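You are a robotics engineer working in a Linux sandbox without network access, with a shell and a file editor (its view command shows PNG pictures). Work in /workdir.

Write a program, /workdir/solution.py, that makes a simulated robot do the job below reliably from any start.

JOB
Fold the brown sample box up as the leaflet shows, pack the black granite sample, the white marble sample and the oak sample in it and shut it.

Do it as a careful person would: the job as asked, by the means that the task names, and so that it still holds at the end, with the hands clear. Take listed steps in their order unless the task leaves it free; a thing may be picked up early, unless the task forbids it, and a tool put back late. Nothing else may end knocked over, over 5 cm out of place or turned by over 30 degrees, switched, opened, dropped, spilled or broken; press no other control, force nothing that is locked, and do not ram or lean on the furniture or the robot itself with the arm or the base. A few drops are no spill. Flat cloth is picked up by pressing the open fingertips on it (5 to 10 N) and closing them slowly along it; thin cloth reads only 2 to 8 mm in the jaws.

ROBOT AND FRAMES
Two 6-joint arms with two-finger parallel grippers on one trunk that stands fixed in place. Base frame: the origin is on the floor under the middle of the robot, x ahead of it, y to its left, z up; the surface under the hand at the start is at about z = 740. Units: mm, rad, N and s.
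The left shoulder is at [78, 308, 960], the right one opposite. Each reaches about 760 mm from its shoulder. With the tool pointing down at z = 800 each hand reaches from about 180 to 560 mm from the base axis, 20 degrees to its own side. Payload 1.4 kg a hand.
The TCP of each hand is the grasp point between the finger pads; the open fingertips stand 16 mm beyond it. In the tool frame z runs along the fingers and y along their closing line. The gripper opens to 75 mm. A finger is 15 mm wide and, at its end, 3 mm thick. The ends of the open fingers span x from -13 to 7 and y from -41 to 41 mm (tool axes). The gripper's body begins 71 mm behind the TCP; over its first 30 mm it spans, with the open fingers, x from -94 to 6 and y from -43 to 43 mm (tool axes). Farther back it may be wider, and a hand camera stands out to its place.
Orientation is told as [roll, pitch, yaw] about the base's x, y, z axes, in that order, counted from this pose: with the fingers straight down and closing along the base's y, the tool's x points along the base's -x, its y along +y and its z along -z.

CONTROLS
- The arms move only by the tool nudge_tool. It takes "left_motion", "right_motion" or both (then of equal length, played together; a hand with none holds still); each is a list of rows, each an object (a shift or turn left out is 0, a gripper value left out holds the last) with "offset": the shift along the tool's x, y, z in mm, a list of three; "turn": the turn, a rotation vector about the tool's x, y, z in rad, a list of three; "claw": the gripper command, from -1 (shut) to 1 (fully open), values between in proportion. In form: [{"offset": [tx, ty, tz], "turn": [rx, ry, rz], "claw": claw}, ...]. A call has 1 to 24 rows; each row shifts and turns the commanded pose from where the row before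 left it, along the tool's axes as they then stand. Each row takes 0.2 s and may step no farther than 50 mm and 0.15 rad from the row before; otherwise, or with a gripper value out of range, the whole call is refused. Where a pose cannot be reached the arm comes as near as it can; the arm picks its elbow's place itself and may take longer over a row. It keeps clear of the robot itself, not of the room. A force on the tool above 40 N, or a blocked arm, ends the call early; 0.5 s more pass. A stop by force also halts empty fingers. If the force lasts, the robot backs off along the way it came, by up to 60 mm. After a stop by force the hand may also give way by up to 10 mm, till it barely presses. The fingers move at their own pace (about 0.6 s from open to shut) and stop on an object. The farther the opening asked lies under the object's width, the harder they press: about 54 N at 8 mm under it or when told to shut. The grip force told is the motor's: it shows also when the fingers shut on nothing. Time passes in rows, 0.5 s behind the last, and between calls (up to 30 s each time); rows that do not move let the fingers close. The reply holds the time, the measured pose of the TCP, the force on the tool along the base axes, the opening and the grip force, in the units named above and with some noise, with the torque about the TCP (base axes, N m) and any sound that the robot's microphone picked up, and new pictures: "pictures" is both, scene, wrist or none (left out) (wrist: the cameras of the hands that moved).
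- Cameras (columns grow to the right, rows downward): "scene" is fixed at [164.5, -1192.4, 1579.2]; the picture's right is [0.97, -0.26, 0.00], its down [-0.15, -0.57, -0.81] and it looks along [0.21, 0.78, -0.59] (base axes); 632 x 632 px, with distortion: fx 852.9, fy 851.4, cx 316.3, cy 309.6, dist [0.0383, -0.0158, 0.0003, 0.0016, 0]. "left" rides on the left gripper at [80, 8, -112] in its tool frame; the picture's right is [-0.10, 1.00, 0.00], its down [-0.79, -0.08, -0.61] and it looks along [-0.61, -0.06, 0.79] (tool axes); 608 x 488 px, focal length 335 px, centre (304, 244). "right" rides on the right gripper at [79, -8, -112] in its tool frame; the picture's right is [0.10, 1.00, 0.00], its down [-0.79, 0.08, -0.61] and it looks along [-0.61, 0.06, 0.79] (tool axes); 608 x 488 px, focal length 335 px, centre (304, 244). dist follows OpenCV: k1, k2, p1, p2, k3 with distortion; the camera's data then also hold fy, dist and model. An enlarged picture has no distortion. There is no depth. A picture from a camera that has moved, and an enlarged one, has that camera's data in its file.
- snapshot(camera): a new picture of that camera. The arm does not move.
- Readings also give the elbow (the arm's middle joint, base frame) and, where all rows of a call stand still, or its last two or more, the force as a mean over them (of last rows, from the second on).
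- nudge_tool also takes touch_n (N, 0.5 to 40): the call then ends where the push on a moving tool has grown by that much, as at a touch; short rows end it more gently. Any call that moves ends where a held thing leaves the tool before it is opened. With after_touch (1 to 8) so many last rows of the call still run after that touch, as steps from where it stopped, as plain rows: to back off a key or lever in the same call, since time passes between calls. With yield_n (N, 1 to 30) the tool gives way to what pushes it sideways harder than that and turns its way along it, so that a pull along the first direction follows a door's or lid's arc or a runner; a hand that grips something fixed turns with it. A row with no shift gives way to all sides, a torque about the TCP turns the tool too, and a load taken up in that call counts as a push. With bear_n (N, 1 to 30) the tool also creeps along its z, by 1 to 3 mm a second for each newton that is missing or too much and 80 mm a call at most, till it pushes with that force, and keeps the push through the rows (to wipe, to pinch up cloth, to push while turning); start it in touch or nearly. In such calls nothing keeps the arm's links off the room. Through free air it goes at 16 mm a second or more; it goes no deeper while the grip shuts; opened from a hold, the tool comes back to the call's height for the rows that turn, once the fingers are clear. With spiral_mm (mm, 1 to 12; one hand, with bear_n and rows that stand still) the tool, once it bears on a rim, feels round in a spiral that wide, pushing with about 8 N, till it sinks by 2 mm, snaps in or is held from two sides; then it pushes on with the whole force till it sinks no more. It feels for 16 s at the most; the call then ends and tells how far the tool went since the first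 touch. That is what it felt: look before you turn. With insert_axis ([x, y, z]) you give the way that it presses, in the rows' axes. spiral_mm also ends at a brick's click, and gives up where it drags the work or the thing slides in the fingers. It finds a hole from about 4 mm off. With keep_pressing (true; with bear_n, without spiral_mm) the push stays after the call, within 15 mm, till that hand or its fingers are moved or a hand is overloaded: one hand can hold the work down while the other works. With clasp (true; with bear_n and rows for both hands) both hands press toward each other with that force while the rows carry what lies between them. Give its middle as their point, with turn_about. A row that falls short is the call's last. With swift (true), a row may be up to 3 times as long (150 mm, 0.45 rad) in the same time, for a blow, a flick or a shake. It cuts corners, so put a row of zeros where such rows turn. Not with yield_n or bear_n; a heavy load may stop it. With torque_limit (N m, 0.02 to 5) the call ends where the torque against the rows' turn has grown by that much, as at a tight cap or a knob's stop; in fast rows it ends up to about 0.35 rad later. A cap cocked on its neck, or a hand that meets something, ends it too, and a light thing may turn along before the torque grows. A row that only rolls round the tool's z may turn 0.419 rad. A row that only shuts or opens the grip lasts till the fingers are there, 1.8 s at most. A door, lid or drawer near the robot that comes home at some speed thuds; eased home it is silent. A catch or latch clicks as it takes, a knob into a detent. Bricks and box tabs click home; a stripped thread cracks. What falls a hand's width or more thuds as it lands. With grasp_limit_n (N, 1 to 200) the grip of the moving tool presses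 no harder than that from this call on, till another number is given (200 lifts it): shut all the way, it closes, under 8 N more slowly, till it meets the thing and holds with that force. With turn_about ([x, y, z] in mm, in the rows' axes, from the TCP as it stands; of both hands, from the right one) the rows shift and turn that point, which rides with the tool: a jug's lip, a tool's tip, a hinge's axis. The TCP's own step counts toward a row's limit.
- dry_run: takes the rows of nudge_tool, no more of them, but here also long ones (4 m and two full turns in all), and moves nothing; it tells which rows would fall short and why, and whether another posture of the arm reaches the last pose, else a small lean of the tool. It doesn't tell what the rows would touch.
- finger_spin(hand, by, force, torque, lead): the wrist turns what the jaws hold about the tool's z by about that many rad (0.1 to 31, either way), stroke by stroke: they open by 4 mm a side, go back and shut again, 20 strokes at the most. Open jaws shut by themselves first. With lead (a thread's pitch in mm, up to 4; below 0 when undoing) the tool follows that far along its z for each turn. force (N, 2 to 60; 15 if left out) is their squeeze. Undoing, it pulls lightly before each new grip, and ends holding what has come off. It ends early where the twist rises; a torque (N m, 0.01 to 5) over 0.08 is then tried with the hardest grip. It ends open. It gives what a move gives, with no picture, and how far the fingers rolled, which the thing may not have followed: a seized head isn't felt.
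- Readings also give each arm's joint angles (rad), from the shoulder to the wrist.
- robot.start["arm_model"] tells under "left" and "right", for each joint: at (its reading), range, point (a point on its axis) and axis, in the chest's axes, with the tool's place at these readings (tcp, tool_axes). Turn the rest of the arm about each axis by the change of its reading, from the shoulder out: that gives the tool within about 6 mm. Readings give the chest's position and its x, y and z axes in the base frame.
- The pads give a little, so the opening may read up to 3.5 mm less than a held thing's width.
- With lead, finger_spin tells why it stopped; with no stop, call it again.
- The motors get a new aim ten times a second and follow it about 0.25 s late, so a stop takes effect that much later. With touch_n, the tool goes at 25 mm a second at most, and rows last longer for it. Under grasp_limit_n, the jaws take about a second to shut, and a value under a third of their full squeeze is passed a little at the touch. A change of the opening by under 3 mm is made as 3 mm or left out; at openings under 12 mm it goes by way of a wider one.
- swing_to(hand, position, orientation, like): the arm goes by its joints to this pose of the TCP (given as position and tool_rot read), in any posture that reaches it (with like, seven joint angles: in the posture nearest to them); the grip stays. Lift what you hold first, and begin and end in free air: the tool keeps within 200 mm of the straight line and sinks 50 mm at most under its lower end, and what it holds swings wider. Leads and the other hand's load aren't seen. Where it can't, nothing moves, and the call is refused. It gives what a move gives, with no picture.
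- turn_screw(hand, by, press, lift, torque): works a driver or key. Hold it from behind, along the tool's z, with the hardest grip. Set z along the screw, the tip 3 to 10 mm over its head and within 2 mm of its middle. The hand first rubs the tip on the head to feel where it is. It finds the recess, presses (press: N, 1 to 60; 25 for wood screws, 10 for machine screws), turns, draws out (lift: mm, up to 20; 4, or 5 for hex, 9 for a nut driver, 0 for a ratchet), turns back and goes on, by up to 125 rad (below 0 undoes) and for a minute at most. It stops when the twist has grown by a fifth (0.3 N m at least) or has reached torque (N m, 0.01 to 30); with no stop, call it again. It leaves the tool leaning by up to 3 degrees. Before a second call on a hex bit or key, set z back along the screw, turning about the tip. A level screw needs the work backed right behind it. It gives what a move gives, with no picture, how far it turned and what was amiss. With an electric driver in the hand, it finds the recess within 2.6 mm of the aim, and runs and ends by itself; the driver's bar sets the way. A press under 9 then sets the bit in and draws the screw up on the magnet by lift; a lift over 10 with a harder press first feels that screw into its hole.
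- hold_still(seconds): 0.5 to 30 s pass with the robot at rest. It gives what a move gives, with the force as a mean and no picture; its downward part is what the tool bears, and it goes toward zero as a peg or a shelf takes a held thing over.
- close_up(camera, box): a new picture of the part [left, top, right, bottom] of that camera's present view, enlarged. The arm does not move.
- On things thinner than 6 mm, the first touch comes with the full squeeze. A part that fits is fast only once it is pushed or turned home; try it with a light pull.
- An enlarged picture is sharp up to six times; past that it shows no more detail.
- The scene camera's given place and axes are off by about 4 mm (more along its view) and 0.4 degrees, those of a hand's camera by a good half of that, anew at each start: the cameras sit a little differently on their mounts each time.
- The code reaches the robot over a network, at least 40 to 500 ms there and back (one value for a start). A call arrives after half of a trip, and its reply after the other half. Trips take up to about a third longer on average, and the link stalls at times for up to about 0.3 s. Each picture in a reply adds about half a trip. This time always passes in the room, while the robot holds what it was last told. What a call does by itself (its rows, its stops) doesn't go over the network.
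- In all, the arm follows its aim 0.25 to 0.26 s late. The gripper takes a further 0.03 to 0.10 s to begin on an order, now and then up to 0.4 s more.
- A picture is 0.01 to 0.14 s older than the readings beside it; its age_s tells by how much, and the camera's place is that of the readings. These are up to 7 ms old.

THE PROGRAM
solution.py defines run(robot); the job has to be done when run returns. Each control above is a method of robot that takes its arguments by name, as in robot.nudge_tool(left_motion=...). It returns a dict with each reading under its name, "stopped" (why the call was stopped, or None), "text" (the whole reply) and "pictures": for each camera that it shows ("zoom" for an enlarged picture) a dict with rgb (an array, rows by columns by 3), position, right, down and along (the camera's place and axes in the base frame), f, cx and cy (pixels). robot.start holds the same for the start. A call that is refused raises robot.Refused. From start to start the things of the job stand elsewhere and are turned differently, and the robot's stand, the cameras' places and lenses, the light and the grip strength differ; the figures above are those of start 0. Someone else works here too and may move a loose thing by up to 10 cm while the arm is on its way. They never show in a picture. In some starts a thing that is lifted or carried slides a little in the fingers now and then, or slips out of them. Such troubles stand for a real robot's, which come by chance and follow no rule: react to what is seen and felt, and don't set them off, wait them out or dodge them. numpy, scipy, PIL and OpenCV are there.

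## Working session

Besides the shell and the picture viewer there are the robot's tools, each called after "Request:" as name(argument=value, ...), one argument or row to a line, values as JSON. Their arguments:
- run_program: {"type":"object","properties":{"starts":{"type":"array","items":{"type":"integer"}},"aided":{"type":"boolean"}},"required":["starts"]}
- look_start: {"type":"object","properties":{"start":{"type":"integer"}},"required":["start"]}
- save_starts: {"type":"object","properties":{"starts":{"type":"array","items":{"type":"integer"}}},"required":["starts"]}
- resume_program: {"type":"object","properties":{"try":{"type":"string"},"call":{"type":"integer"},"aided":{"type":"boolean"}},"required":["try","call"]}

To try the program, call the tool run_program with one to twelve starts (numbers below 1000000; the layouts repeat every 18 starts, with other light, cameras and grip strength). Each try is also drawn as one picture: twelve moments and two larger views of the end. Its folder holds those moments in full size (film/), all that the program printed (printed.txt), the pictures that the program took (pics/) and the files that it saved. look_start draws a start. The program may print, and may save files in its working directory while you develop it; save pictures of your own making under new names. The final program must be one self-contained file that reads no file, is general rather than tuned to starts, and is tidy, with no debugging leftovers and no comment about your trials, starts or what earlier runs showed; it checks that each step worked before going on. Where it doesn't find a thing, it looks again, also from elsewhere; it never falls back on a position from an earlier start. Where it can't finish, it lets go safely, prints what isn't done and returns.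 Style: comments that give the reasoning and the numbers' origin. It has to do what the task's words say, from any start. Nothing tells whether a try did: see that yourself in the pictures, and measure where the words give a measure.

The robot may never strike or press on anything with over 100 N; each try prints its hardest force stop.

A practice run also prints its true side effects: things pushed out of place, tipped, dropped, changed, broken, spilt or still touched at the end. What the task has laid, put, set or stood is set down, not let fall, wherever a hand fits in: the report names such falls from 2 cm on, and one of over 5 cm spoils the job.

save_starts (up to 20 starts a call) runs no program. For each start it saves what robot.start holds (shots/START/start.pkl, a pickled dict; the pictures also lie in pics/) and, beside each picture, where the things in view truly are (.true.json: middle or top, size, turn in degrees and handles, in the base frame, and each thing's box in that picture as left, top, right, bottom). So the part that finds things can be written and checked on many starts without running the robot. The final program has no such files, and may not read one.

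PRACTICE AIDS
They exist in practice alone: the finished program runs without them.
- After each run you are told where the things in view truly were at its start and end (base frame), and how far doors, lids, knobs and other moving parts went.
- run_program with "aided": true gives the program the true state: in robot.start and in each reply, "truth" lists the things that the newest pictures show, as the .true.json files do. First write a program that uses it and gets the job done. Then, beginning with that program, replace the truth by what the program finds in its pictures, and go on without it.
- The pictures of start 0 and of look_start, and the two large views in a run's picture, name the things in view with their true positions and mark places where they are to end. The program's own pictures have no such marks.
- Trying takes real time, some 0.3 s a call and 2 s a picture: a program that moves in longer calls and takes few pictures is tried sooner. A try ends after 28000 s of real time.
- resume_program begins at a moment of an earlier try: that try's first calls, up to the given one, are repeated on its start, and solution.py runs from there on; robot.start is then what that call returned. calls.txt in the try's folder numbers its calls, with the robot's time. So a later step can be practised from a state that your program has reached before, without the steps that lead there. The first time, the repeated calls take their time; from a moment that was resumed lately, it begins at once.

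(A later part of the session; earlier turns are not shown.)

```bash
cd /workdir && cat src/m_moves.py
```

```text
# ---------------------------------------------------------------- small moves
def withdraw(rig, h, height=75):
    """Straight up, till the fingertips are over the walls; at the end of the arm's reach the tool tips outward."""
    arm = rig.arms[h]
    p, R = arm.true(arm.aim)
    if p[2] < TABLE + height - 5:
        rig.play({h: rig.line(h, [(p + 4 * EZ, R)], step=4) + rig.line(h, [above(arm, p, R, TABLE + height - p[2])], step=15)}, rest=0)


def above(arm, p, R, lift):
    Rs = rots(unit(cross(p - arm.base, EZ)), np.arange(0, 40, 2.0)) @ R
    room = arm.ik(p + lift * EZ, Rs)[1]
    return p + lift * EZ, Rs[np.argmax(room >= min(0.04, room.max()))]


def reach(rig, goals, blocks):
    """Bring the hands, one after the other, to goals {hand: (tip, R, claw)}."""
    for h, (p, R, claw) in goals.items():
        arm = rig.arms[h]
        q = arm.ik(*above(arm, p, R, 0))[0]
        move_to(rig, h, q, claw, blocks, stay=h != next(iter(goals)))
        if np.linalg.norm(rig.error(h)) > 6:
            rig.anchor(h)
            rig.play({h: [(q, claw, None)]})


def touch(rig, h, p, R):
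    """Set the fingertips down on what lies at p. A push given before they are down would swing the soft wrist aside."""
    arm = rig.arms[h]
    rig.play({h: rig.line(h, [(p + 10 * EZ, R), (p + 7 * EZ, R)], step=15)})
    arm.learn()
    rig.play({h: [(arm.ik(p + k * EZ, R)[0], arm.claw, None) for k in (5, 2.5, 0, -2, -4)]})
    return arm.true()


def hold_down(rig, h, p, R, force=16):
    arm, level = rig.arms[h], p[2]
    p, R = touch(rig, h, p, R)
    if p[2] > level + 8:
        raise Failed("the holding hand doesn't get down to the card")
    rig.play({h: [(arm.ik(p - 1.2 * f * EZ, R)[0], arm.claw, -f * force * EZ) for f in (0.3, 0.7, 1)]}, rest=0)


def clear_of(rig, h, q, blocks):
    if rig.gap(h, q, 75, fixed=False).min() < 25:
        park(rig, other(h), blocks)


def drag(rig, box, goal):
    """Slide the flat blank along with the fingertips on it."""
    way = np.r_[goal[:2] - box.pose[:2], 0]

    def pose(t, x, turn, tilt):
        R = Rz(turn) @ Ry(tilt) @ DOWN
        return box.at(x, -40, CARD + lowest(R)) + t * way, R
    options = pose_grid((-30, 0, 30), range(0, 360, 30), (-20, 0, 20))
    cost, h, option, q = choose(rig, options, lambda *o: [pose(0, *o), pose(1, *o)], lambda x, turn, tilt: 0.2 * abs(x) + 0.5 * abs(tilt), 60, box.blocks())
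    yield cost
    arm = rig.arms[h]
    p, R = pose(0, *option)
    clear_of(rig, h, q, box.blocks())
    reach(rig, {h: (p + 70 * EZ, R, claw_of(60))}, box.blocks())
    glance(rig, h, {})
    hold_down(rig, h, p, R, 7)
    p, R = arm.true(arm.aim)
    rig.play({h: rig.line(h, [(p + way - 2 * EZ, R)], step=10, push=7 * (0.3 * unit(way) - EZ))})
    rig.play({h: [(arm.ik(*arm.true())[0], arm.claw, -7 * EZ)]})
    withdraw(rig, h)
    look(rig, Box(box.pose + way, box.angles), {}, [h])


def wall_grip(box, wall, lean, v, tilt, flip):
    """Jaws round a wall, 20 mm over its crease."""
    return box.on(wall, 20, v, 3.5 * (wall == "front")), leaning(unit(box.frames[wall][1][:, 2] * [1, 1, 0]), lean, tilt * flip, flip)


GRIPS = [(v, tilt, flip) for v in (-30, 30) for tilt in (-20, 0) for flip in (1, -1)]


def carry(rig, box, goal, walls=(*SIDES, "front")):
    """Take the box by a wall that stands and slide it to the goal. A side wall is set upright on the way."""
    walls = [name for name in walls if box.angles[name] > (35 if name in rig.done else 65) and (name in SIDES or rig.clicked)]

    def pose(t, angle, wall, follow, *grip):
        b = Box(box.pose + t * (goal - box.pose), box.angles | {wall: angle or box.angles[wall]})
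        return wall_grip(b, wall, follow * (b.angles[wall] - 90), *grip)
    options = [(wall, follow, *grip) for wall in walls for follow in (0, 0.5, 1) for grip in GRIPS]
    if options:
        cost, h, option, q = choose(rig, options, lambda *o: [pose(0, None, *o), pose(0.5, 90, *o), pose(1, 90, *o)],
                                    lambda wall, follow, v, tilt, flip: 0.3 * abs(tilt) + 0.3 * (1 - follow) * (90 - box.angles[wall])
                                    + (30 * (wall == "front") if rig.clicked else 8 * ("upright " + wall in rig.done)), 45, near=box.blocks(), lift=55)
    if not options or cost > AWKWARD and (goal != box.pose)[:2].any():
        yield from drag(rig, box, goal)
        return
    yield cost
    arm, wall = rig.arms[h], option[0]
    p, R = pose(0, None, *option)
    clear_of(rig, h, q, box.blocks())
    reach(rig, {h: (p - 55 * R[:, 2], R, claw_of(40 if box.angles[wall] > 65 else 60))}, box.blocks())
    box = glance(rig, h, {} if rig.clicked else {wall: (30, 90)})
    rig.play({h: rig.line(h, [pose(0, None, *option)], step=15)}, rest=0)
    rig.play({h: [(arm.aim, -1, None)]}, rest=8, grasp_limit_n=10)
    upright = 90 if rig.clicked else 93
    option = (wall, 1, *option[2:])
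    n = math.ceil(np.linalg.norm((goal - box.pose) * [1, 1, 4]) / 16)
    rig.play({h: rig.line(h, [pose(0, upright, *option)], step=15)
              + [(arm.ik(*pose(t, upright, *option))[0], -1, None) for t in np.linspace(0, 1, n + 1)[1:]]}, rest=max(1, 12 - n))
    rig.play({h: [(arm.aim, claw_of(40), None)]}, grasp_limit_n=200)
    withdraw(rig, h)
    if look(rig, Box(goal, box.angles | dict.fromkeys(rig.loose, 81)), rig.loose, [h]).angles[wall] > 75 - 3 * rig.setbacks:
        rig.done.add("upright " + wall)


def set_upright(rig, box, side):
    return carry(rig, box, box.pose, [side])


# ---------------------------------------------------------------- folding
def stroke(rig, box, name, top, dwell, enough):
    panel = PANELS[name]
    L = panel.length + (name == "top") * PANELS["inner"].length
    rest = max(0, box.angles[name] + (name == "top") * box.angles["inner"])
    flat = rest < 9 or name == "top"
    edge = L * cosd(rest) + 1.5 * sind(rest)
    radial = name in SIDES + WINGS
    inside = min(68 - edge, (16, 16, 20, 20)[rig.setbacks % 4] + 3 * radial if flat else 35)
    wide = min(inside + edge + (7 if flat else 14), 75)
    lean0 = 2.7 if flat and not radial else (2, 2, 2.6, 2, 1.5)[rig.setbacks % 5]

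    def crease():
        o, Rp = box.folded(dict.fromkeys(lineage(name), 0)).frames[name]
        return o, Rp[:, 0], Rp[:, 1]

    def pose(v, lean, tilt, flip):
        R = leaning(e, lean, tilt, flip)
        return o + v * along - inside * e + flip * R[:, 1] * wide / 2 + (1.5 + 6.4 * abs(R[2, 0])) * EZ, R
    o, e, along = crease()
    cost, h, (v, tilt, flip, end), q = choose(
        rig, pose_grid((-15, 0, 15), range(-25, 26, 5), (1, -1), (-44, -39, -34)),
        lambda v, tilt, flip, end: [pose(v, lean, tilt, flip) for lean in (lean0, end)],
        lambda v, tilt, flip, end: 0.1 * abs(v) + 0.9 * abs(tilt) + 2 * (44 + end), wide, box.blocks([name, *lineage(name)]), press=20)
    yield cost
    arm = rig.arms[h]

    def row(lean, width, claw, press, share=1.0, pull=0.0, deep=0.0):
        R = rv(cross(EZ, e) * math.radians(lean)) @ R0
        half = flip * R[:, 1] * width / 2
        return arm.ik(heel + half - deep * EZ, R)[0], claw_of(claw), np.r_[-press * EZ - pull * e, cross(half, share * press * EZ)]
    p, R = pose(v, lean0, tilt, flip)
    clear_of(rig, h, q, box.blocks())
    reach(rig, {h: (p + 72 * EZ, R, claw_of(wide))}, box.blocks())
    box = glance(rig, h, {name: (0, 36 if name == "top" else min(111, 3 * rest + 60))})
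    o, e, along = crease()
    p, R0 = touch(rig, h, *pose(v, lean0, tilt, flip))
    heel = p - flip * R0[:, 1] * arm.width / 2
    if flat:
        rig.play({h: [row(0, arm.width, claw, 21 * t, 0.5, deep=1.2 * t) for t, claw in ((0.3, wide), (0.7, wide), (1, wide), (1, 0))]}, rest=7,
                 grasp_limit_n=(12, 12, 15)[rig.setbacks % 3] + 4 * radial)
    else:
        rig.play({h: [row(0, w, 0, 15 * t, deep=1.2 * t) for w, t in zip(np.linspace(wide, inside + edge, 4), (0.3, 0.7, 1, 1))]}, rest=6, grasp_limit_n=7)
    p, R0 = arm.true()
    heel, w = p - flip * R0[:, 1] * arm.width / 2, arm.width
    d, turn = max(0, w - edge) if rest < 50 else (o - heel) @ e, end - lean0
    slope = math.degrees(math.atan2(L * sind(rest), w))

    def width_at(lean):
        return (d * cosd(slope - lean) + math.sqrt(max(0, L * L - (d * sind(slope - lean)) ** 2))) * cosd(slope) + w - d - edge
    last = max(5, d * cosd(end) + L * cosd(top + end) + 2 if top + end <= 90 else (d * sind(top) + 3) / sind(top + end))
    if rest >= 50:
        rig.play({h: [row(lean, x, last, 17, 1, 1) for lean, x in zip(np.linspace(0, turn, 9), np.linspace(w, last, 9))]})
    elif w < edge - 6:
        turn = 0
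    elif flat:
        rig.play({h: [row(lean, width_at(lean), last, 21) for lean in (0, -1, -3, -6, -9, -12, -15, -18)]}, rest=0)
        turn = turn if arm.width > edge - 3 else -18
        rig.play({h: [row(lean, width_at(lean), last, 21) for lean in np.arange(turn, -17, 5)[::-1]]}, rest=3, grasp_limit_n=12)
    else:
        rig.play({h: [row(lean, width_at(lean), last, 17, 1, 3.5) for lean in np.linspace(0, turn, 10)]}, rest=3)
    if turn and last + 7 < arm.width < L - 8 and not flat:
        rig.play({h: [row(turn, x, last, f) for x, f in zip(np.linspace(arm.width, last, 5), (3, 7, 11, 15, 15))]}, grasp_limit_n=15)
    doubled = turn and arm.width < L - 8 and not flat
    if doubled:
        rig.call("hold_still", seconds=dwell)
    rig.play({h: [row(turn, x, x, 10) for x in np.linspace(arm.width, wide, 4)[1:]] + [row(lean, wide, wide, 4) for lean in np.linspace(turn, 0, 4)[1:]]},
             rest=0, grasp_limit_n=200)
    withdraw(rig, h)
    box = look(rig, box.folded({name: min(85, 2 * rest + 15)}), rig.loose, [h])
    if box.angles[name] > enough - (6 + 2 * rig.setbacks if name in SIDES and doubled and rest > 36 else rig.setbacks):
        rig.done.add(name)


def fold_ear(rig, box, name):
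    panel, top = PANELS[name], 158 + 5 * ("back" in name) + 2 * min(rig.setbacks, 2)
    side, start = panel.parent, box.angles[name]
    v = -6 * np.sign(box.frames[name][1][2, 1])

    def sweep(first, last, n):
        return [box.folded({name: a}) for a in np.linspace(first, last, n)]

    def out(b):
        return panel.length - np.interp(b.angles[name], [0, 60], [7, 17])
    few = sweep(start, top, 5)
    way, tilt = rig.rng.uniform(0, 2 * math.pi, 500), rig.rng.uniform(0, 30, 500)
    tools = rots(np.c_[np.cos(way), np.sin(way), 0 * way], tilt) @ rots(EZ, rig.rng.uniform(0, 360, 500)) @ DOWN
    # The slanted edge of the fingers overhangs by 41 degrees, so it must not be what pushes.
    slanted = np.maximum(0, -(tools[:, :, 0] @ A([b.frames[name][1][:, 2] for b in few]).T).min(1) - 0.25)
    spots = np.vstack([patch(box, flat, us, (-45, 0, 45))
                       for flat, us in (("lid", (12, 62, 112)), ("base", (20 if rig.clicked else 70,)), ("front", (28,)), ("inner", (15,)))])
    spots = spots[(spots[:, 2] < TABLE + 7) & (np.linalg.norm(spots - few[2].on(name, panel.length), axis=1) > 100)]

    def behind(R):
        return against(box, name, out(box), v, R) - 12 * unit(box.frames[name][1][:, 2] * [1, 1, 0])
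    cost, h, k, (ph, Rh) = stance(rig, np.stack([behind(tools) + 50 * EZ, behind(tools)] + [against(b, name, out(b), v, tools) for b in few[1:]], 1),
                                  tools[:, None], 0.7 * tilt + 150 * slanted,
                                  spots,
                                  box.blocks([name, side]), box.blocks() + few[-1].blocks())
    yield cost
    arm, R = rig.arms[h], tools[k]
    reach(rig, {other(h): (ph + 70 * EZ, Rh, claw_of(60)), h: (behind(R) + 50 * EZ, R, -1)}, box.blocks())
    box = glance(rig, h, {side: (45, 90), name: (0, 120)})
    hold_down(rig, other(h), ph, Rh, 10)
    rig.done.discard("upright " + side)
    rig.play({h: rig.line(h, [(behind(R), R)], step=15) + [(arm.ik(against(b, name, out(b), v, R), R)[0], -1, 0.6 * b.frames[name][1][:, 2])
                                                          for b in sweep(start, top, math.ceil((top - start) / 11) + 1)]}, rest=12)
    rig.play({h: [(arm.ik(against(b, name, out(b), v, R), R)[0], -1, None) for b in sweep(top, 65, 5)]}, rest=0)
    withdraw(rig, h)
    withdraw(rig, other(h))
    if look(rig, box.folded({name: 85, side: 76}), rig.loose, HANDS).angles[name] > (75 if "front" in name else 84) - rig.setbacks:
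        rig.done.add(name)


# Folds of the front wall, its top and the inner wall; the jaws' opening; the tool's outward lean; its push along y and z.
ROLL = A([(0, 4, 0, 0, 38, -1, 0), (2, 22, 4, 0, 38, -.5, 1), (12, 33, 8, 0, 38, -.7, 1), (30, 33, 8, 40, 38, -1, .7), (50, 33, 8, 56, 38, -1, 0),
          (70, 33, 8, 56, 38, -1, -.3), (88, 34, 8, 56, 38, -1, -.6), (89, 52, 12, 56, 32, -.7, -1.5), (88, 60, 30, 52, 20, 0, -2.5),
          (88, 55, 62, 44, 10, .3, -2.5), (88, 55, 85, 36, 4, .5, -2.5), (88, 55, 97, 29, 0, .5, -2)], float)
# Once these creases are bent, the outer finger raises the wall instead: y and z of its tip, and the rest as above.
ROLL_AGAIN = A([(142, 6, 75, 38, 0, 0), (128, 6, 75, 38, -1.5, 0), (119, 14, 75, 38, -1.5, 0), (113, 23, 75, 38, -1.5, 0),
                (106, 30, 75, 38, -1.5, 0), (97, 36, 75, 38, -1.5, 0), (88, 41, 75, 38, -2, 0), (84, 45, 66, 38, -2, .5),
                (84, 46, 44, 38, -2, .5), (84, 43, 42, 36, -2, 0), (84, 40, 37, 22, -2, -1), (84, 36, 32, 8, -1.5, -2.5),
                (85, 26, 29, 0, -1, -2)])
PINCH_X, PALM_TILT, PALM = -60, 26, A([-88, 0, -87.0])


def roll_path(box, setbacks):
    """Rows of y and z of the leading fingertip, 12 mm from the inner wall's edge, followed by the last columns of ROLL."""
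    if box.angles["top"] + box.angles["inner"] > (70, 70, 70, 58, 82)[setbacks % 5]:
        return A([(y - width * cosd(lean), z + width * sind(lean), width, lean, *push) for y, z, width, lean, *push in ROLL_AGAIN])
    least = [0, 17 + 1.1 * box.angles["top"], 8 + 1.1 * box.angles["inner"]]
    path = [(188, 5, 0, 38, 0, 0)]
    for row in ROLL:
        folds = np.maximum(row[:3], np.minimum(least, 62) * (10 < row[0] and row[2] < 40))
        path.append((*Box([0, 0, 0], dict(zip(("front", "top", "inner"), folds))).on("inner", 34)[1:] + [0, 1 - TABLE], *row[3:]))
    return A(path)


def astride(box, flip, y, z, width, lean=0, x=PINCH_X, tilt=PALM_TILT, twist=0):
    """Jaws across the front wall, with the inner fingertip at y and z. As the tool comes upright it shifts to where it will pinch."""
    R = leaning(box.R[:, 1], lean, tilt * flip, flip) @ Rz(twist * lean / 38)
    return box.at(np.interp(lean, (10, 38), (PINCH_X, x)) * flip, y, z) + flip * R[:, 1] * width / 2, R


def press_past_ears(rig, h, flip, tilt):
    arm, box = rig.arms[h], rig.box
    for stiffness in (0.14, 0.19, 0.24, 0.28, 0.32, 0.36, 0.38):
        z = arm.height()
        if z < 27:
            break
        y = np.interp(z, [25, 35, 45], [56, 49, 43])
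        push = stiffness * z * box.R @ [0, max(3, 48 - z) / 60, -1]
        rig.play({h: [(arm.ik(*astride(box, flip, y, z + dz, 88 - y, tilt=tilt))[0], claw_of(88 - y), t * push)
                      for dz, t in [(8, 0)] * (5 if z > 35 else 0) + [(0, 0.3), (-3, 0.7), (-6, 1), (-6, 1), (-6, 1), (-6, 0.5)]]})
    if arm.height() > 33:
        rig.done -= {"upright " + side for side in SIDES}
        raise Failed("the inner wall rests on an ear")


def click_home(rig, h, flip, tilt):
    arm, box = rig.arms[h], rig.box
    X, Y = box.R[:, 0], box.R[:, 1]

    def press(f, y, width, rest, up=3, **kw):
        p, R = astride(box, flip, y, low, 0)
        F = -f * (EZ + 0.1 * Y)
        push = np.r_[F, cross(R @ PALM, F)] if f else None
        rig.play({h: [(arm.ik(p + (F / 12 if f else up * EZ) * k, R)[0], claw_of(width), push) for k in (0.9, 1)]}, rest=rest, **kw)
    rig.go(h, *astride(box, flip, 56, min(21, arm.height()), 28, tilt=tilt), claw=claw_of(28), rest=4, grasp_limit_n=20)
    if arm.width > 35 or rig.error(h) @ Y > 14:
        raise Failed("the inner wall doesn't turn down")
    slide = 0
    for _ in range(3):
        slide -= np.clip(0.15 * rig.error(h) @ X, -2, 2)
        rig.go(h, *astride(box, flip, 56, 21, 28), step=15, claw=claw_of(31), push=slide * X + 1.5 * EZ, rest=2, grasp_limit_n=200)
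        if abs(rig.error(h) @ X) < 10:
            break
    rig.play({h: [(arm.ik(*astride(box, flip, 56, z, 28))[0], arm.claw, None) for z in (16, 11)]})
    if arm.height() > 28:
        raise Failed("the hand doesn't come down on the wall")
    low = np.clip(arm.height(), 13, 19)
    press(14, 70, 28, 1)
    press(24, 70, 28, 1)
    press(24, 70, 37, 10)
    for attempt in range(4):
        press(0, 78 if attempt else 70, arm.width, 1)
        press(0, 78, 0, 5, grasp_limit_n=25)
        for _ in range(6):
            if arm.width > 12:
                press(0, 78, arm.width + 4, 2, 7, grasp_limit_n=200)
                press(0, 78, 0, 8, 7)
        if not 6 < arm.width < 20:
            raise Failed("the jaws don't shut on the double wall")
        press(14, 78, 0, 1, grasp_limit_n=25)
        press(24, 78, 0, 1)
        press(24, 78, 9.4, 6, grasp_limit_n=200)
        press(24, 78, 22, 6)
        if rig.clicked:
            break
    press(0, 78, 30, 1)


def roll_front(rig, box):
    path = roll_path(box, rig.setbacks)
    options = pose_grid((1, -1), (PINCH_X, -20, 30), (-20, -10, 0, 10, 20), (-20, 0, 20))
    table = [[astride(box, flip, *k[:4], *way) for k in path[[0, 5, 7, 9, 11]]] + [astride(box, flip, 56, 20, 28)] for flip, *way in options]
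    ps, Rs = A([[p for p, R in row] for row in table]), A([[R for p, R in row] for row in table])
    cost, h, k, (ph, Rh) = stance(rig, ps, Rs, np.abs(options[:, 1:] - [PINCH_X, 0, 0]) @ [0.15, 0.4, 0.3],
                                  patch(box, "base", (-66, -50), (-30, 0, 30)), [], box.blocks(["front", "top", "inner"]), 45, 40)
    yield cost - 20
    arm, (flip, *way) = rig.arms[h], options[k]
    first, R = astride(box, flip, *path[0, :4], *way)
    reach(rig, {other(h): (ph + 70 * EZ, Rh, claw_of(40)), h: (first + 65 * EZ, R, claw_of(path[0, 2]))}, box.blocks())
    box = glance(rig, h, {"front": (0, 90), "top": (0, 90), "inner": (0, 110)} | dict.fromkeys(SIDES, (45, 90)))
    hold_down(rig, other(h), ph, Rh)
    first, R = astride(box, flip, *path[0, :4], *way)
    rig.play({h: rig.line(h, [(first + box.R @ [0, 8, 25], R), (first + box.R @ [0, 4, 2], R)], step=15)})
    arm.learn()
    path = np.vstack([np.linspace(a, b, 4)[1:] for a, b in zip(path[:-1], path[1:])])
    rig.play({h: [(arm.ik(*astride(box, flip, *k[:4], *way))[0], claw_of(k[2]), box.R @ [0, *k[4:]]) for k in path]})
    press_past_ears(rig, h, flip, way[1])
    for tilt in (way[1], PALM_TILT):
        if not rig.clicked:
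            click_home(rig, h, flip, tilt)
    if not rig.clicked:
        raise Failed("the tabs don't click")
    withdraw(rig, h, 120)
    withdraw(rig, other(h))
    look(rig, box, rig.loose, HANDS)


def inspect(rig, box):
    """The back ears and the wings must still stand square, for they can't be folded again once the lid is up."""
    yield 0
    names = EARS[:2] + (WINGS if box.angles["back"] + box.angles["lid"] < 10 else ())
    box = look(rig, box, dict.fromkeys(names, (60, 104)))
    slack = {name for name in names if box.angles[name] < 82 - rig.setbacks}
    rig.done = rig.done - slack if slack else rig.done | {"inspection"}


def behind_lid(b, lean, tilt, flip, back=22):
    """Shut fingers on the lid's outer face, or hooked under its edge while it overhangs more than they lean."""
    Y = b.R[:, 1]
    R = leaning(-Y, np.interp(b.angles["back"] + b.angles["lid"], [50, 110], [38, lean]), tilt, flip)
    corner = b.on("lid", PANELS["lid"].length, 0, -CARD / 2)
    hooked = corner + min(22, (corner[2] - TABLE - 6) / -R[2, 2]) * R[:, 2] + 6 * unit(-Y + (Y @ R[:, 2]) * R[:, 2])
    flat = b.on("lid", PANELS["lid"].length - back, 0, -CARD / 2 - 2)
    return (flat if back > 22 or (hooked - flat) @ b.frames["lid"][1][:, 2] > 0 else hooked), R


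def raise_lid(rig, box):
    Y = box.R[:, 1]
    turns = ((box.angles["back"], box.angles["lid"], 62), (0, 0, 95), (25, 0, 70), (55, 0, 50))

    def grip(back, lid, flap, tilt, flip):
        return box.folded({"back": back, "lid": lid, "flap": flap}).on("flap", 14), leaning(Y, back + lid + flap - 90, tilt, flip)

    def lift(back, tilt, flip):
        return behind_lid(box.folded({"back": back, "lid": np.interp(back, [10, 90], [0, 20])}), 20, -tilt, -flip)
    options = [(tilt, flip) for tilt in (-20, -10, 0, 10, 20) for flip in (1, -1)]
    table = [[grip(*turn, *o) for turn in turns] + [lift(11, *o), lift(90, *o)] for o in options]
    ps, Rs = A([[p for p, R in row] for row in table]), A([[R for p, R in row] for row in table])
    cost, h, k, (ph, Rh) = stance(rig, ps, Rs, 0.5 * np.abs(options)[:, 0], patch(box, "base", (0, 20, 40), (-30, 0, 30)), [],
                                  box.folded({"back": 0, "lid": 0}).blocks(["flap"]), 40)
    yield cost
    option = options[k]
    arm = rig.arms[h]
    (p, R), lid = grip(*turns[0], *option), box.frames["lid"][1]
    reach(rig, {other(h): (ph + 70 * EZ, Rh, claw_of(60)), h: (p + lid @ [22, 0, 60], R, claw_of(50))}, box.blocks())
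    box = glance(rig, h, {"back": (0, 60), "lid": (0, 45), "flap": (24, 75)})
    hold_down(rig, other(h), ph, Rh, 14)
    p, R = grip(*turns[0], *option)
    rig.play({h: rig.line(h, [(p + lid @ [22, 0, 4], R)], step=15)}, rest=0)
    rig.play({h: rig.line(h, [(p, R)], step=3, claw=-1)}, rest=4, grasp_limit_n=10)
    rig.play({h: rig.line(h, [grip(*turns[1], *option)], step=15)}, rest=8)
    rig.play({h: [(arm.ik(*grip(*turn, *option))[0], -1, 3 * (sind(turn[0]) * EZ - cosd(turn[0]) * Y))
                  for turn in [*np.linspace(turns[1], turns[2], 7)[1:], *np.linspace(turns[2], turns[3], 8)[1:]]]}, rest=8)
    rig.play({h: rig.line(h, [grip(20, 0, 50, *option)], step=25)}, rest=0)
    rig.play({h: [(arm.aim, claw_of(45), None)]}, grasp_limit_n=200)
    p, R = arm.true(arm.aim)
    p1, R1 = lift(11, *option)
    rig.play({h: rig.line(h, [(p - 40 * R[:, 2], R)], step=20)}, rest=0)
    rig.go(h, p1 - 70 * Y + 40 * EZ, R1, step=25, claw=-1, rest=0)
    rig.play({h: rig.line(h, [(p1 - 40 * Y, R1), (p1, R1)], step=12)
              + [(arm.ik(*lift(back, *option))[0], -1, None) for back in np.linspace(16, 90, 13)]}, rest=15)
    rig.play({h: [(arm.ik(*lift(back, *option))[0], -1, None) for back in (84, 71, 58, 46, 33)]}, rest=0)
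    p, R = arm.true(arm.aim)
    rig.go(h, p - 45 * Y + 10 * EZ, R, step=25, rest=0)
    withdraw(rig, other(h))
    box = look(rig, box.folded({"back": 36, "lid": 10, "flap": 45}), rig.loose, [other(h)])
    if box.angles["back"] > 20:
        rig.done.add("back wall")
    else:
        rig.done -= {"inspection", min(EARS[:2], key=box.angles.get)}


# How far the lid is still open (degrees) and how far its flap is folded, while the left hand tucks it in.
TUCK = A([(19, 45), (21, 70), (23, 100), (17, 105)], float)


def shut_lid(rig, box):
    Y, lid = box.R[:, 1], np.clip(box.angles["lid"], 15, 50)
    turns = [*np.linspace((box.angles["back"] - 8, box.angles["lid"]), (92, lid), 8), *np.linspace((92, lid), (90, 90 - TUCK[0, 0]), 12)[1:]]

    def on_lid(back, lid, *option):
        return behind_lid(box.folded({"back": back, "lid": lid}), 30, *option, np.interp(back + lid, [100, 125], [22, 58]))

    def on_flap(rise, flap, tilt, flip):
        R = leaning(Y, 18, tilt, flip)
        edge = box.folded({"back": 90, "lid": 90 - rise, "flap": flap}).on("flap", PANELS["flap"].length, 0, -CARD / 2)
        return edge + 14 * R[:, 2] + 42 * flip * R[:, 1], R
    options = [(tilt, flip) for tilt in (-20, -10, 0, 10, 20) for flip in (1, -1)]
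    cost, h, option, q = choose(rig, options, lambda *o: [on_lid(*turn, *o) for turn in [*turns[::6], (90, 90)]],
                                lambda tilt, flip: 0.3 * abs(tilt), 0, hands=["right"])
    more, g, tuck, q = choose(rig, options, lambda *o: [on_flap(*k, *o) for k in TUCK], lambda tilt, flip: 0.5 * abs(tilt), 75, hands=["left"])
    yield cost + more
    arm, mate = rig.arms[h], rig.arms[g]
    (p, R), (pf, Rf) = on_lid(*turns[0], *option), on_flap(*TUCK[0], *tuck)
    reach(rig, {g: (pf + 25 * Y + 15 * EZ, Rf, 1), h: (p - 40 * Y + 20 * EZ, R, -1)}, box.blocks())
    box = glance(rig, g, {"back": (30, 93), "lid": (0, 105), "flap": (24, 105)})
    rig.play({h: rig.line(h, [(p, R)], step=15) + [(arm.ik(*on_lid(*turn, *option))[0], -1, None) for turn in turns]})
    if rig.error(h)[2] > 12:
        raise Failed("the lid doesn't come down")
    arm.learn()
    rig.go(g, on_flap(*TUCK[0], *tuck)[0] + 10 * Y, Rf)
    mate.learn()

    def together(first, last, n, push):
        way = np.linspace(first, last, n + 1)[1:]
        rig.play({g: [(mate.ik(*on_flap(*k, *tuck))[0], 1, -push * Y) for k in way],
                  h: [(arm.ik(*on_lid(90, 90 - k[0], *option))[0], -1, 1.5 * Y - EZ) for k in way]})
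    push = 2.0
    together(TUCK[0], TUCK[1], 5, push)
    together(TUCK[1], TUCK[2], 6, push)
    for attempt in range(4):
        lack = rig.error(g) @ Y
        if lack < 2:
            break
        push += min(0.15 * lack, 1.5)
        together(TUCK[2], TUCK[2], 2, push)
    together(TUCK[2], TUCK[3], 5, push)
    for press in (3, 6, 9, 12):
        rig.play({h: [(arm.ik(*on_lid(90, 76 + press / 3, *option))[0], -1, 2 * Y - press * EZ)]}, rest=2)
        if arm.tip()[2] < on_lid(90, 80, *option)[0][2]:
            break
    p, R = mate.true()
    rig.play({g: rig.line(g, [(p - 40 * R[:, 2] + 4 * Y, R)], step=6) + [(mate.ik(p - 45 * R[:, 2] + 30 * Y, R)[0], 1, None)],
              h: [(arm.ik(*on_lid(90, lid, *option))[0], -1, 2 * Y - 2 * EZ) for lid in np.linspace(82, 91, 8)]})
    for press in (3, 4, 5.5, 7, 9):
        if rig.error(h)[2] > 0:
            rig.play({h: [(arm.aim, -1, 2 * Y - press * EZ)]}, rest=2)
    rig.call("hold_still", seconds=12)
    p, R = arm.true(arm.aim)
    rig.play({h: rig.line(h, [(p + 30 * EZ, R)], step=5) + [(arm.ik(*on_lid(90, lid, *option))[0], -1, None) for lid in range(65, -1, -13)]})
    rig.go(h, *on_lid(50, 20, *option), step=25)
    box = look(rig, box.folded({"back": 88, "lid": 90, "flap": 90}), rig.loose, [g])
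    if box.angles["back"] > 77 and box.angles["back"] + box.angles["lid"] > 172:
        rig.done.add("lid")
```

```bash
cd /workdir && sed -n 638,740p runs/079_start94/log.txt | cut -c1-220; sed -n 598,625p runs/079_start104/log.txt | cut -c1-200
```

```text
STEP black sample call 734 t1637 
    choose left 0 (0, 0, 0, 1, 1)
     736 t1643  l(130,154,80.8) e(-64,-138,-7) w75.0 g0 F0 
     737 t1647  l(193,291,87.7) e(-1,-2,-0) w75.0 g0 F-1 
  sample black [467.2 301.8  70.5] ([463.0, 298.0, 762.0], 71.0)
     739 t1649  l(195,291,40.9) e(-1,-1,-0) w75.0 g0 F3 
     740 t1652  l(196,292,10.3) e(0,-1,7) w75.0 g0 F7 
     741 t1653  l(196,292,12.1) e(-0,-1,-2) w75.0 g0 F-4 
     742 t1655  l(195,292,12.3) e(-1,-1,-2) w49.8 g60 F-0 
     743 t1658  l(196,293,79.0) e(-0,0,-6) w49.8 g59 F-4 
     745 t1661  l(40,29,77.6) e(-3,1,-2) w49.6 g59 F-2 
  FAKE DROP 29.001122864880085
     746 t1663  l(40,29,77.5) e(-3,1,-3) w57.5 g0 F0 
     747 t1665  l(39,28,77.4) e(-4,0,-3) w0.0 g40 F-0 
     749 t1667  l(39,27,78.4) e(1,3,-2) w0.0 g40 F-0 
  FAILED Failed('the black sample has slipped out') ['do_step', 'pack']
     753 t1672  l(30,34,201.6) e(-1,1,0) w74.3 g0 F-4 
  look 754 lrl [0.71, 0.83, 0.98] [324.8 -15.2   8.9]  | err [-0.7  2.3 -0.6] lid3 fw-4 cpu0.5
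STEP black sample call 754 t1672 setbacks 1
     756 t1676  l(132,190,106.4) e(3,2,-1) w74.3 g0 F2 
     759 t1683  l(-9,117,146.5) e(-2,0,-2) w74.3 g0 F-1 
     762 t1690  l(33,326,221.7) e(-1,0,-2) w74.3 g0 F0 
  fallen black (array([39.9, 17.1, 19.7]), array([356.1,   5.3, 759.7]), array([ 0.2, 31.6])) ([358.0, 13.0, 753.0], 0) cpu1.0
     765 t1696  l(-0,247,202.0) e(24,79,-27) w74.3 g0 F2 
     766 t1699  l(-24,167,231.7) e(0,-0,2) w74.3 g0 F3 
  fallen black (array([40.6, 20.2, 19.3]), array([356.2,   8.5, 759.3]), array([ 0.3, 30.1])) ([358.0, 13.0, 753.0], 0) cpu1.4
    choose left 41 (1, 0, -30, 1, 1)
     769 t1706  l(39,22,94.8) e(-2,1,-3) w74.3 g0 F-0 
     770 t1708  l(38,22,66.3) e(-2,2,-1) w74.3 g0 F2 
     771 t1711  l(41,19,12.9) e(1,-2,1) w74.3 g0 F3 
     772 t1712  l(42,18,15.7) e(2,-2,-1) w74.3 g0 F-3 
     773 t1714  l(42,18,15.8) e(2,-2,-1) w59.6 g60 F-2 
     774 t1716  l(42,20,77.6) e(2,-0,-7) w59.6 g58 F-5 
     776 t1720  l(36,28,74.0) e(-2,4,-6) w59.6 g59 F-3 
     777 t1723  l(36,17,16.9) e(-2,-7,13) w59.4 g58 F10 
     778 t1724  l(36,17,7.2) e(-2,-7,3) w69.5 g0 F3 
     779 t1727  l(36,17,116.3) e(-2,-7,6) w69.5 g0 F-3 
  sample black [358.6  11.7   7. ] ([350.0, 13.0, 753.0], 9.0)
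    glance l [ 3.7 -0.4 -0. ] 0.88
STEP white sample call 781 t1727 
    choose left 0 (0, 0, 0, -1, -1)
     783 t1732  l(262,247,86.3) e(1,1,-2) w75.0 g0 F-1  box(-4,-1,1)^0
  sample white [545.8 268.2  63.5] ([541.0, 267.0, 762.0], 64.0)
     785 t1735  l(261,248,41.2) e(2,2,0) w75.0 g0 F2  box(-4,-1,1)^0
     786 t1738  l(259,247,10.4) e(0,-0,7) w75.0 g0 F6  box(-4,-1,1)^0
     787 t1739  l(258,247,14.7) e(-1,0,0) w75.0 g0 F-3  box(-4,-1,1)^0
     788 t1741  l(257,247,14.7) e(-1,0,0) w49.6 g59 F1  box(-4,-1,1)^0
     789 t1744  l(260,246,89.7) e(1,-1,5) w0.0 g45 F1  box(-4,-1,1)^0 SLIP
     790 t1745  l(258,246,86.2) e(-0,-1,1) w0.0 g45 F2  box(-4,-1,1)^0
     791 t1746 swing  box(-4,-1,1)^0
     793 t1752  l(-38,24,78.5) e(0,-0,-2) w0.0 g45 F-0  box(-4,-1,1)^0
  FAILED Failed('the white sample has slipped out') ['do_step', 'pack']
     797 t1756  l(-32,30,182.3) e(-0,1,2) w75.0 g0 F-4  box(-4,-1,1)^0
  look 798 lrl [0.88, 0.76, 0.99] [325.8 -15.9   8.7]  | err [ 1.2  1.6 -0.8] lid3 fw-4 cpu0.5
STEP white sample call 798 t1756 setbacks 1
     800 t1762  l(62,240,231.5) e(-0,1,-0) w75.0 g0 F0 
     803 t1766  l(149,223,114.6) e(-3,0,-4) w75.0 g0 F1 
     806 t1772  l(-27,187,90.6) e(19,79,-104) w75.0 g0 F-1 
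     807 t1777  l(-47,107,192.0) e(-1,-1,-3) w75.0 g0 F-0 
Traceback (most recent call last):
  File "solution.py", line 2269, in dev_run
    work(rig)
    ~~~~^^^^^
  File "solution.py", line 2086, in work
    if do_step(rig, steps, moves):
       ~~~~~~~^^^^^^^^^^^^^^^^^^^
  File "solution.py", line 2173, in <lambda>
    globals()[name] = lambda *a, **k: f(old, *a, **k)
                                      ~^^^^^^^^^^^^^^
  File "solution.py", line 2244, in _
    try: return old(rig, steps, *a)
                ~~~^^^^^^^^^^^^^^^^
  File "solution.py", line 2044, in do_step
    cost = next(doing)
  File "solution.py", line 1912, in pack
    middle, axes = seek_sample(rig, kind) if pose is None else lying(pose)
                   ~~~~~~~~~~~^^^^^^^^^^^
  File "solution.py", line 1882, in seek_sample
    found = views and find_fallen(rig, views, kind, spot)
                      ~~~~~~~~~~~^^^^^^^^^^^^^^^^^^^^^^^^
  File "solution.py", line 2173, in <lambda>
    globals()[name] = lambda *a, **k: f(old, *a, **k)
                                      ~^^^^^^^^^^^^^^
  File "solution.py", line 2205, in _
    t0 = time.process_time(); r = old(rig, views, kind, near)
                                  ~~~^^^^^^^^^^^^^^^^^^^^^^^^
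  File "solution.py", line 1007, in find_fallen
    cv2.fillConvexPoly(field, cv2.convexHull(view.project(face).astype(np.int32)), 0)
    ~~~~~~~~~~~~~~~~~~^^^^^^^^^^^^^^^^^^^^^^^^^^^^^^^^^^^^^^^^^^^^^^^^^^^^^^^^^^^^^^^
cv2.error: OpenCV(4.12.0) :-1: error: (-5:Bad argument) in function 'fillConvexPoly'
> Overload resolution failed:
>  - Layout of the output array img is incompatible with cv::Mat
>  - Expected Ptr<cv::UMat> for argument 'img'


END real 3274 sim 1777 cpu 90
STEP oak sample call 672 t1251 
    choose left 42 (1, -30, -30, 1, 1)
     674 t1254  l(221,170,87.6) e(-0,3,-4) w74.6 g0 F0  box(-6,-2,-0)^0
  sample oak [597.  192.5  97. ] ([600.0, 198.0, 762.0], 99.0)
     676 t1256  l(220,170,44.5) e(1,2,0) w74.6 g0 F2  box(-6,-2,-0)^0
     677 t1258  l(221,169,14.0) e(2,2,8) w74.6 g0 F5  box(-6,-2,-0)^0
     678 t1259  l(219,169,17.6) e(0,2,-0) w74.6 g0 F-3  box(-6,-2,-0)^0
     679 t1261  l(219,169,18.7) e(-0,2,1) w59.2 g56 F-0  box(-6,-2,-0)^0
     680 t1263  l(216,169,79.4) e(-3,2,-6) w59.2 g56 F-4  box(-6,-2,-0)^0
     682 t1265  l(163,98,77.4) e(-5,1,-4) w59.2 g56 F-1  box(-6,-2,-0)^0
  FAKE DROP 97.27061585027869
     683 t1266  l(163,99,77.2) e(-5,1,-4) w59.6 g14 F-1  box(-6,-2,-0)^0
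     684 t1267  l(163,99,77.2) e(-5,1,-4) w59.2 g53 F-1  box(-6,-2,-0)^0
     686 t1271  l(-1,-38,75.7) e(-1,3,-4) w59.2 g53 F-2  box(-6,-2,-0)^0
     687 t1273  l(-1,-41,9.7) e(-0,0,6) w59.2 g53 F5  box(-6,-2,-0)^0
     688 t1274  l(1,-42,6.9) e(1,-1,3) w69.1 g0 F4  box(-6,-2,-0)^0
     689 t1277  l(2,-43,113.3) e(2,-3,3) w69.1 g0 F-3  box(-6,-2,-0)^0
  sample oak [383.6 -27.1   3.5] ([385.0, -22.0, 753.0], 3.0)
    glance l [-0.  -1.5  0. ] 0.92
STEP lid call 691 t1277 
    choose right 0 (0, -1)
    choose left 0 (0, 1)
     693 t1281  l(-3,159,73.3) e(-3,0,1) w75.0 g0 F-2  box(-6,-1,-0)^0
     695 t1285  r(1,-274,120.0) e(1,-0,1) w0.0 g41 F-1  box(-6,-1,-0)^0
    glance l [-0.6  1.2 -0.2] 0.84
     697 t1291  r(-1,7,85.5) e(-1,-0,3) w0.0 g41 F4 back90 lid67 box(-5,-1,0)^0
     698 t1292  l(-0,144,57.1) e(0,0,0) w75.0 g0 F3  box(-5,-1,0)^0
     699 t1294  l(-3,127,47.7) e(-3,4,-2) w74.8 g0 F2 r(0,7,84.0) e(0,1,-2) w0.0 g41 F-1 back89 lid70 flap62 box(-5,-1,0)^0
```

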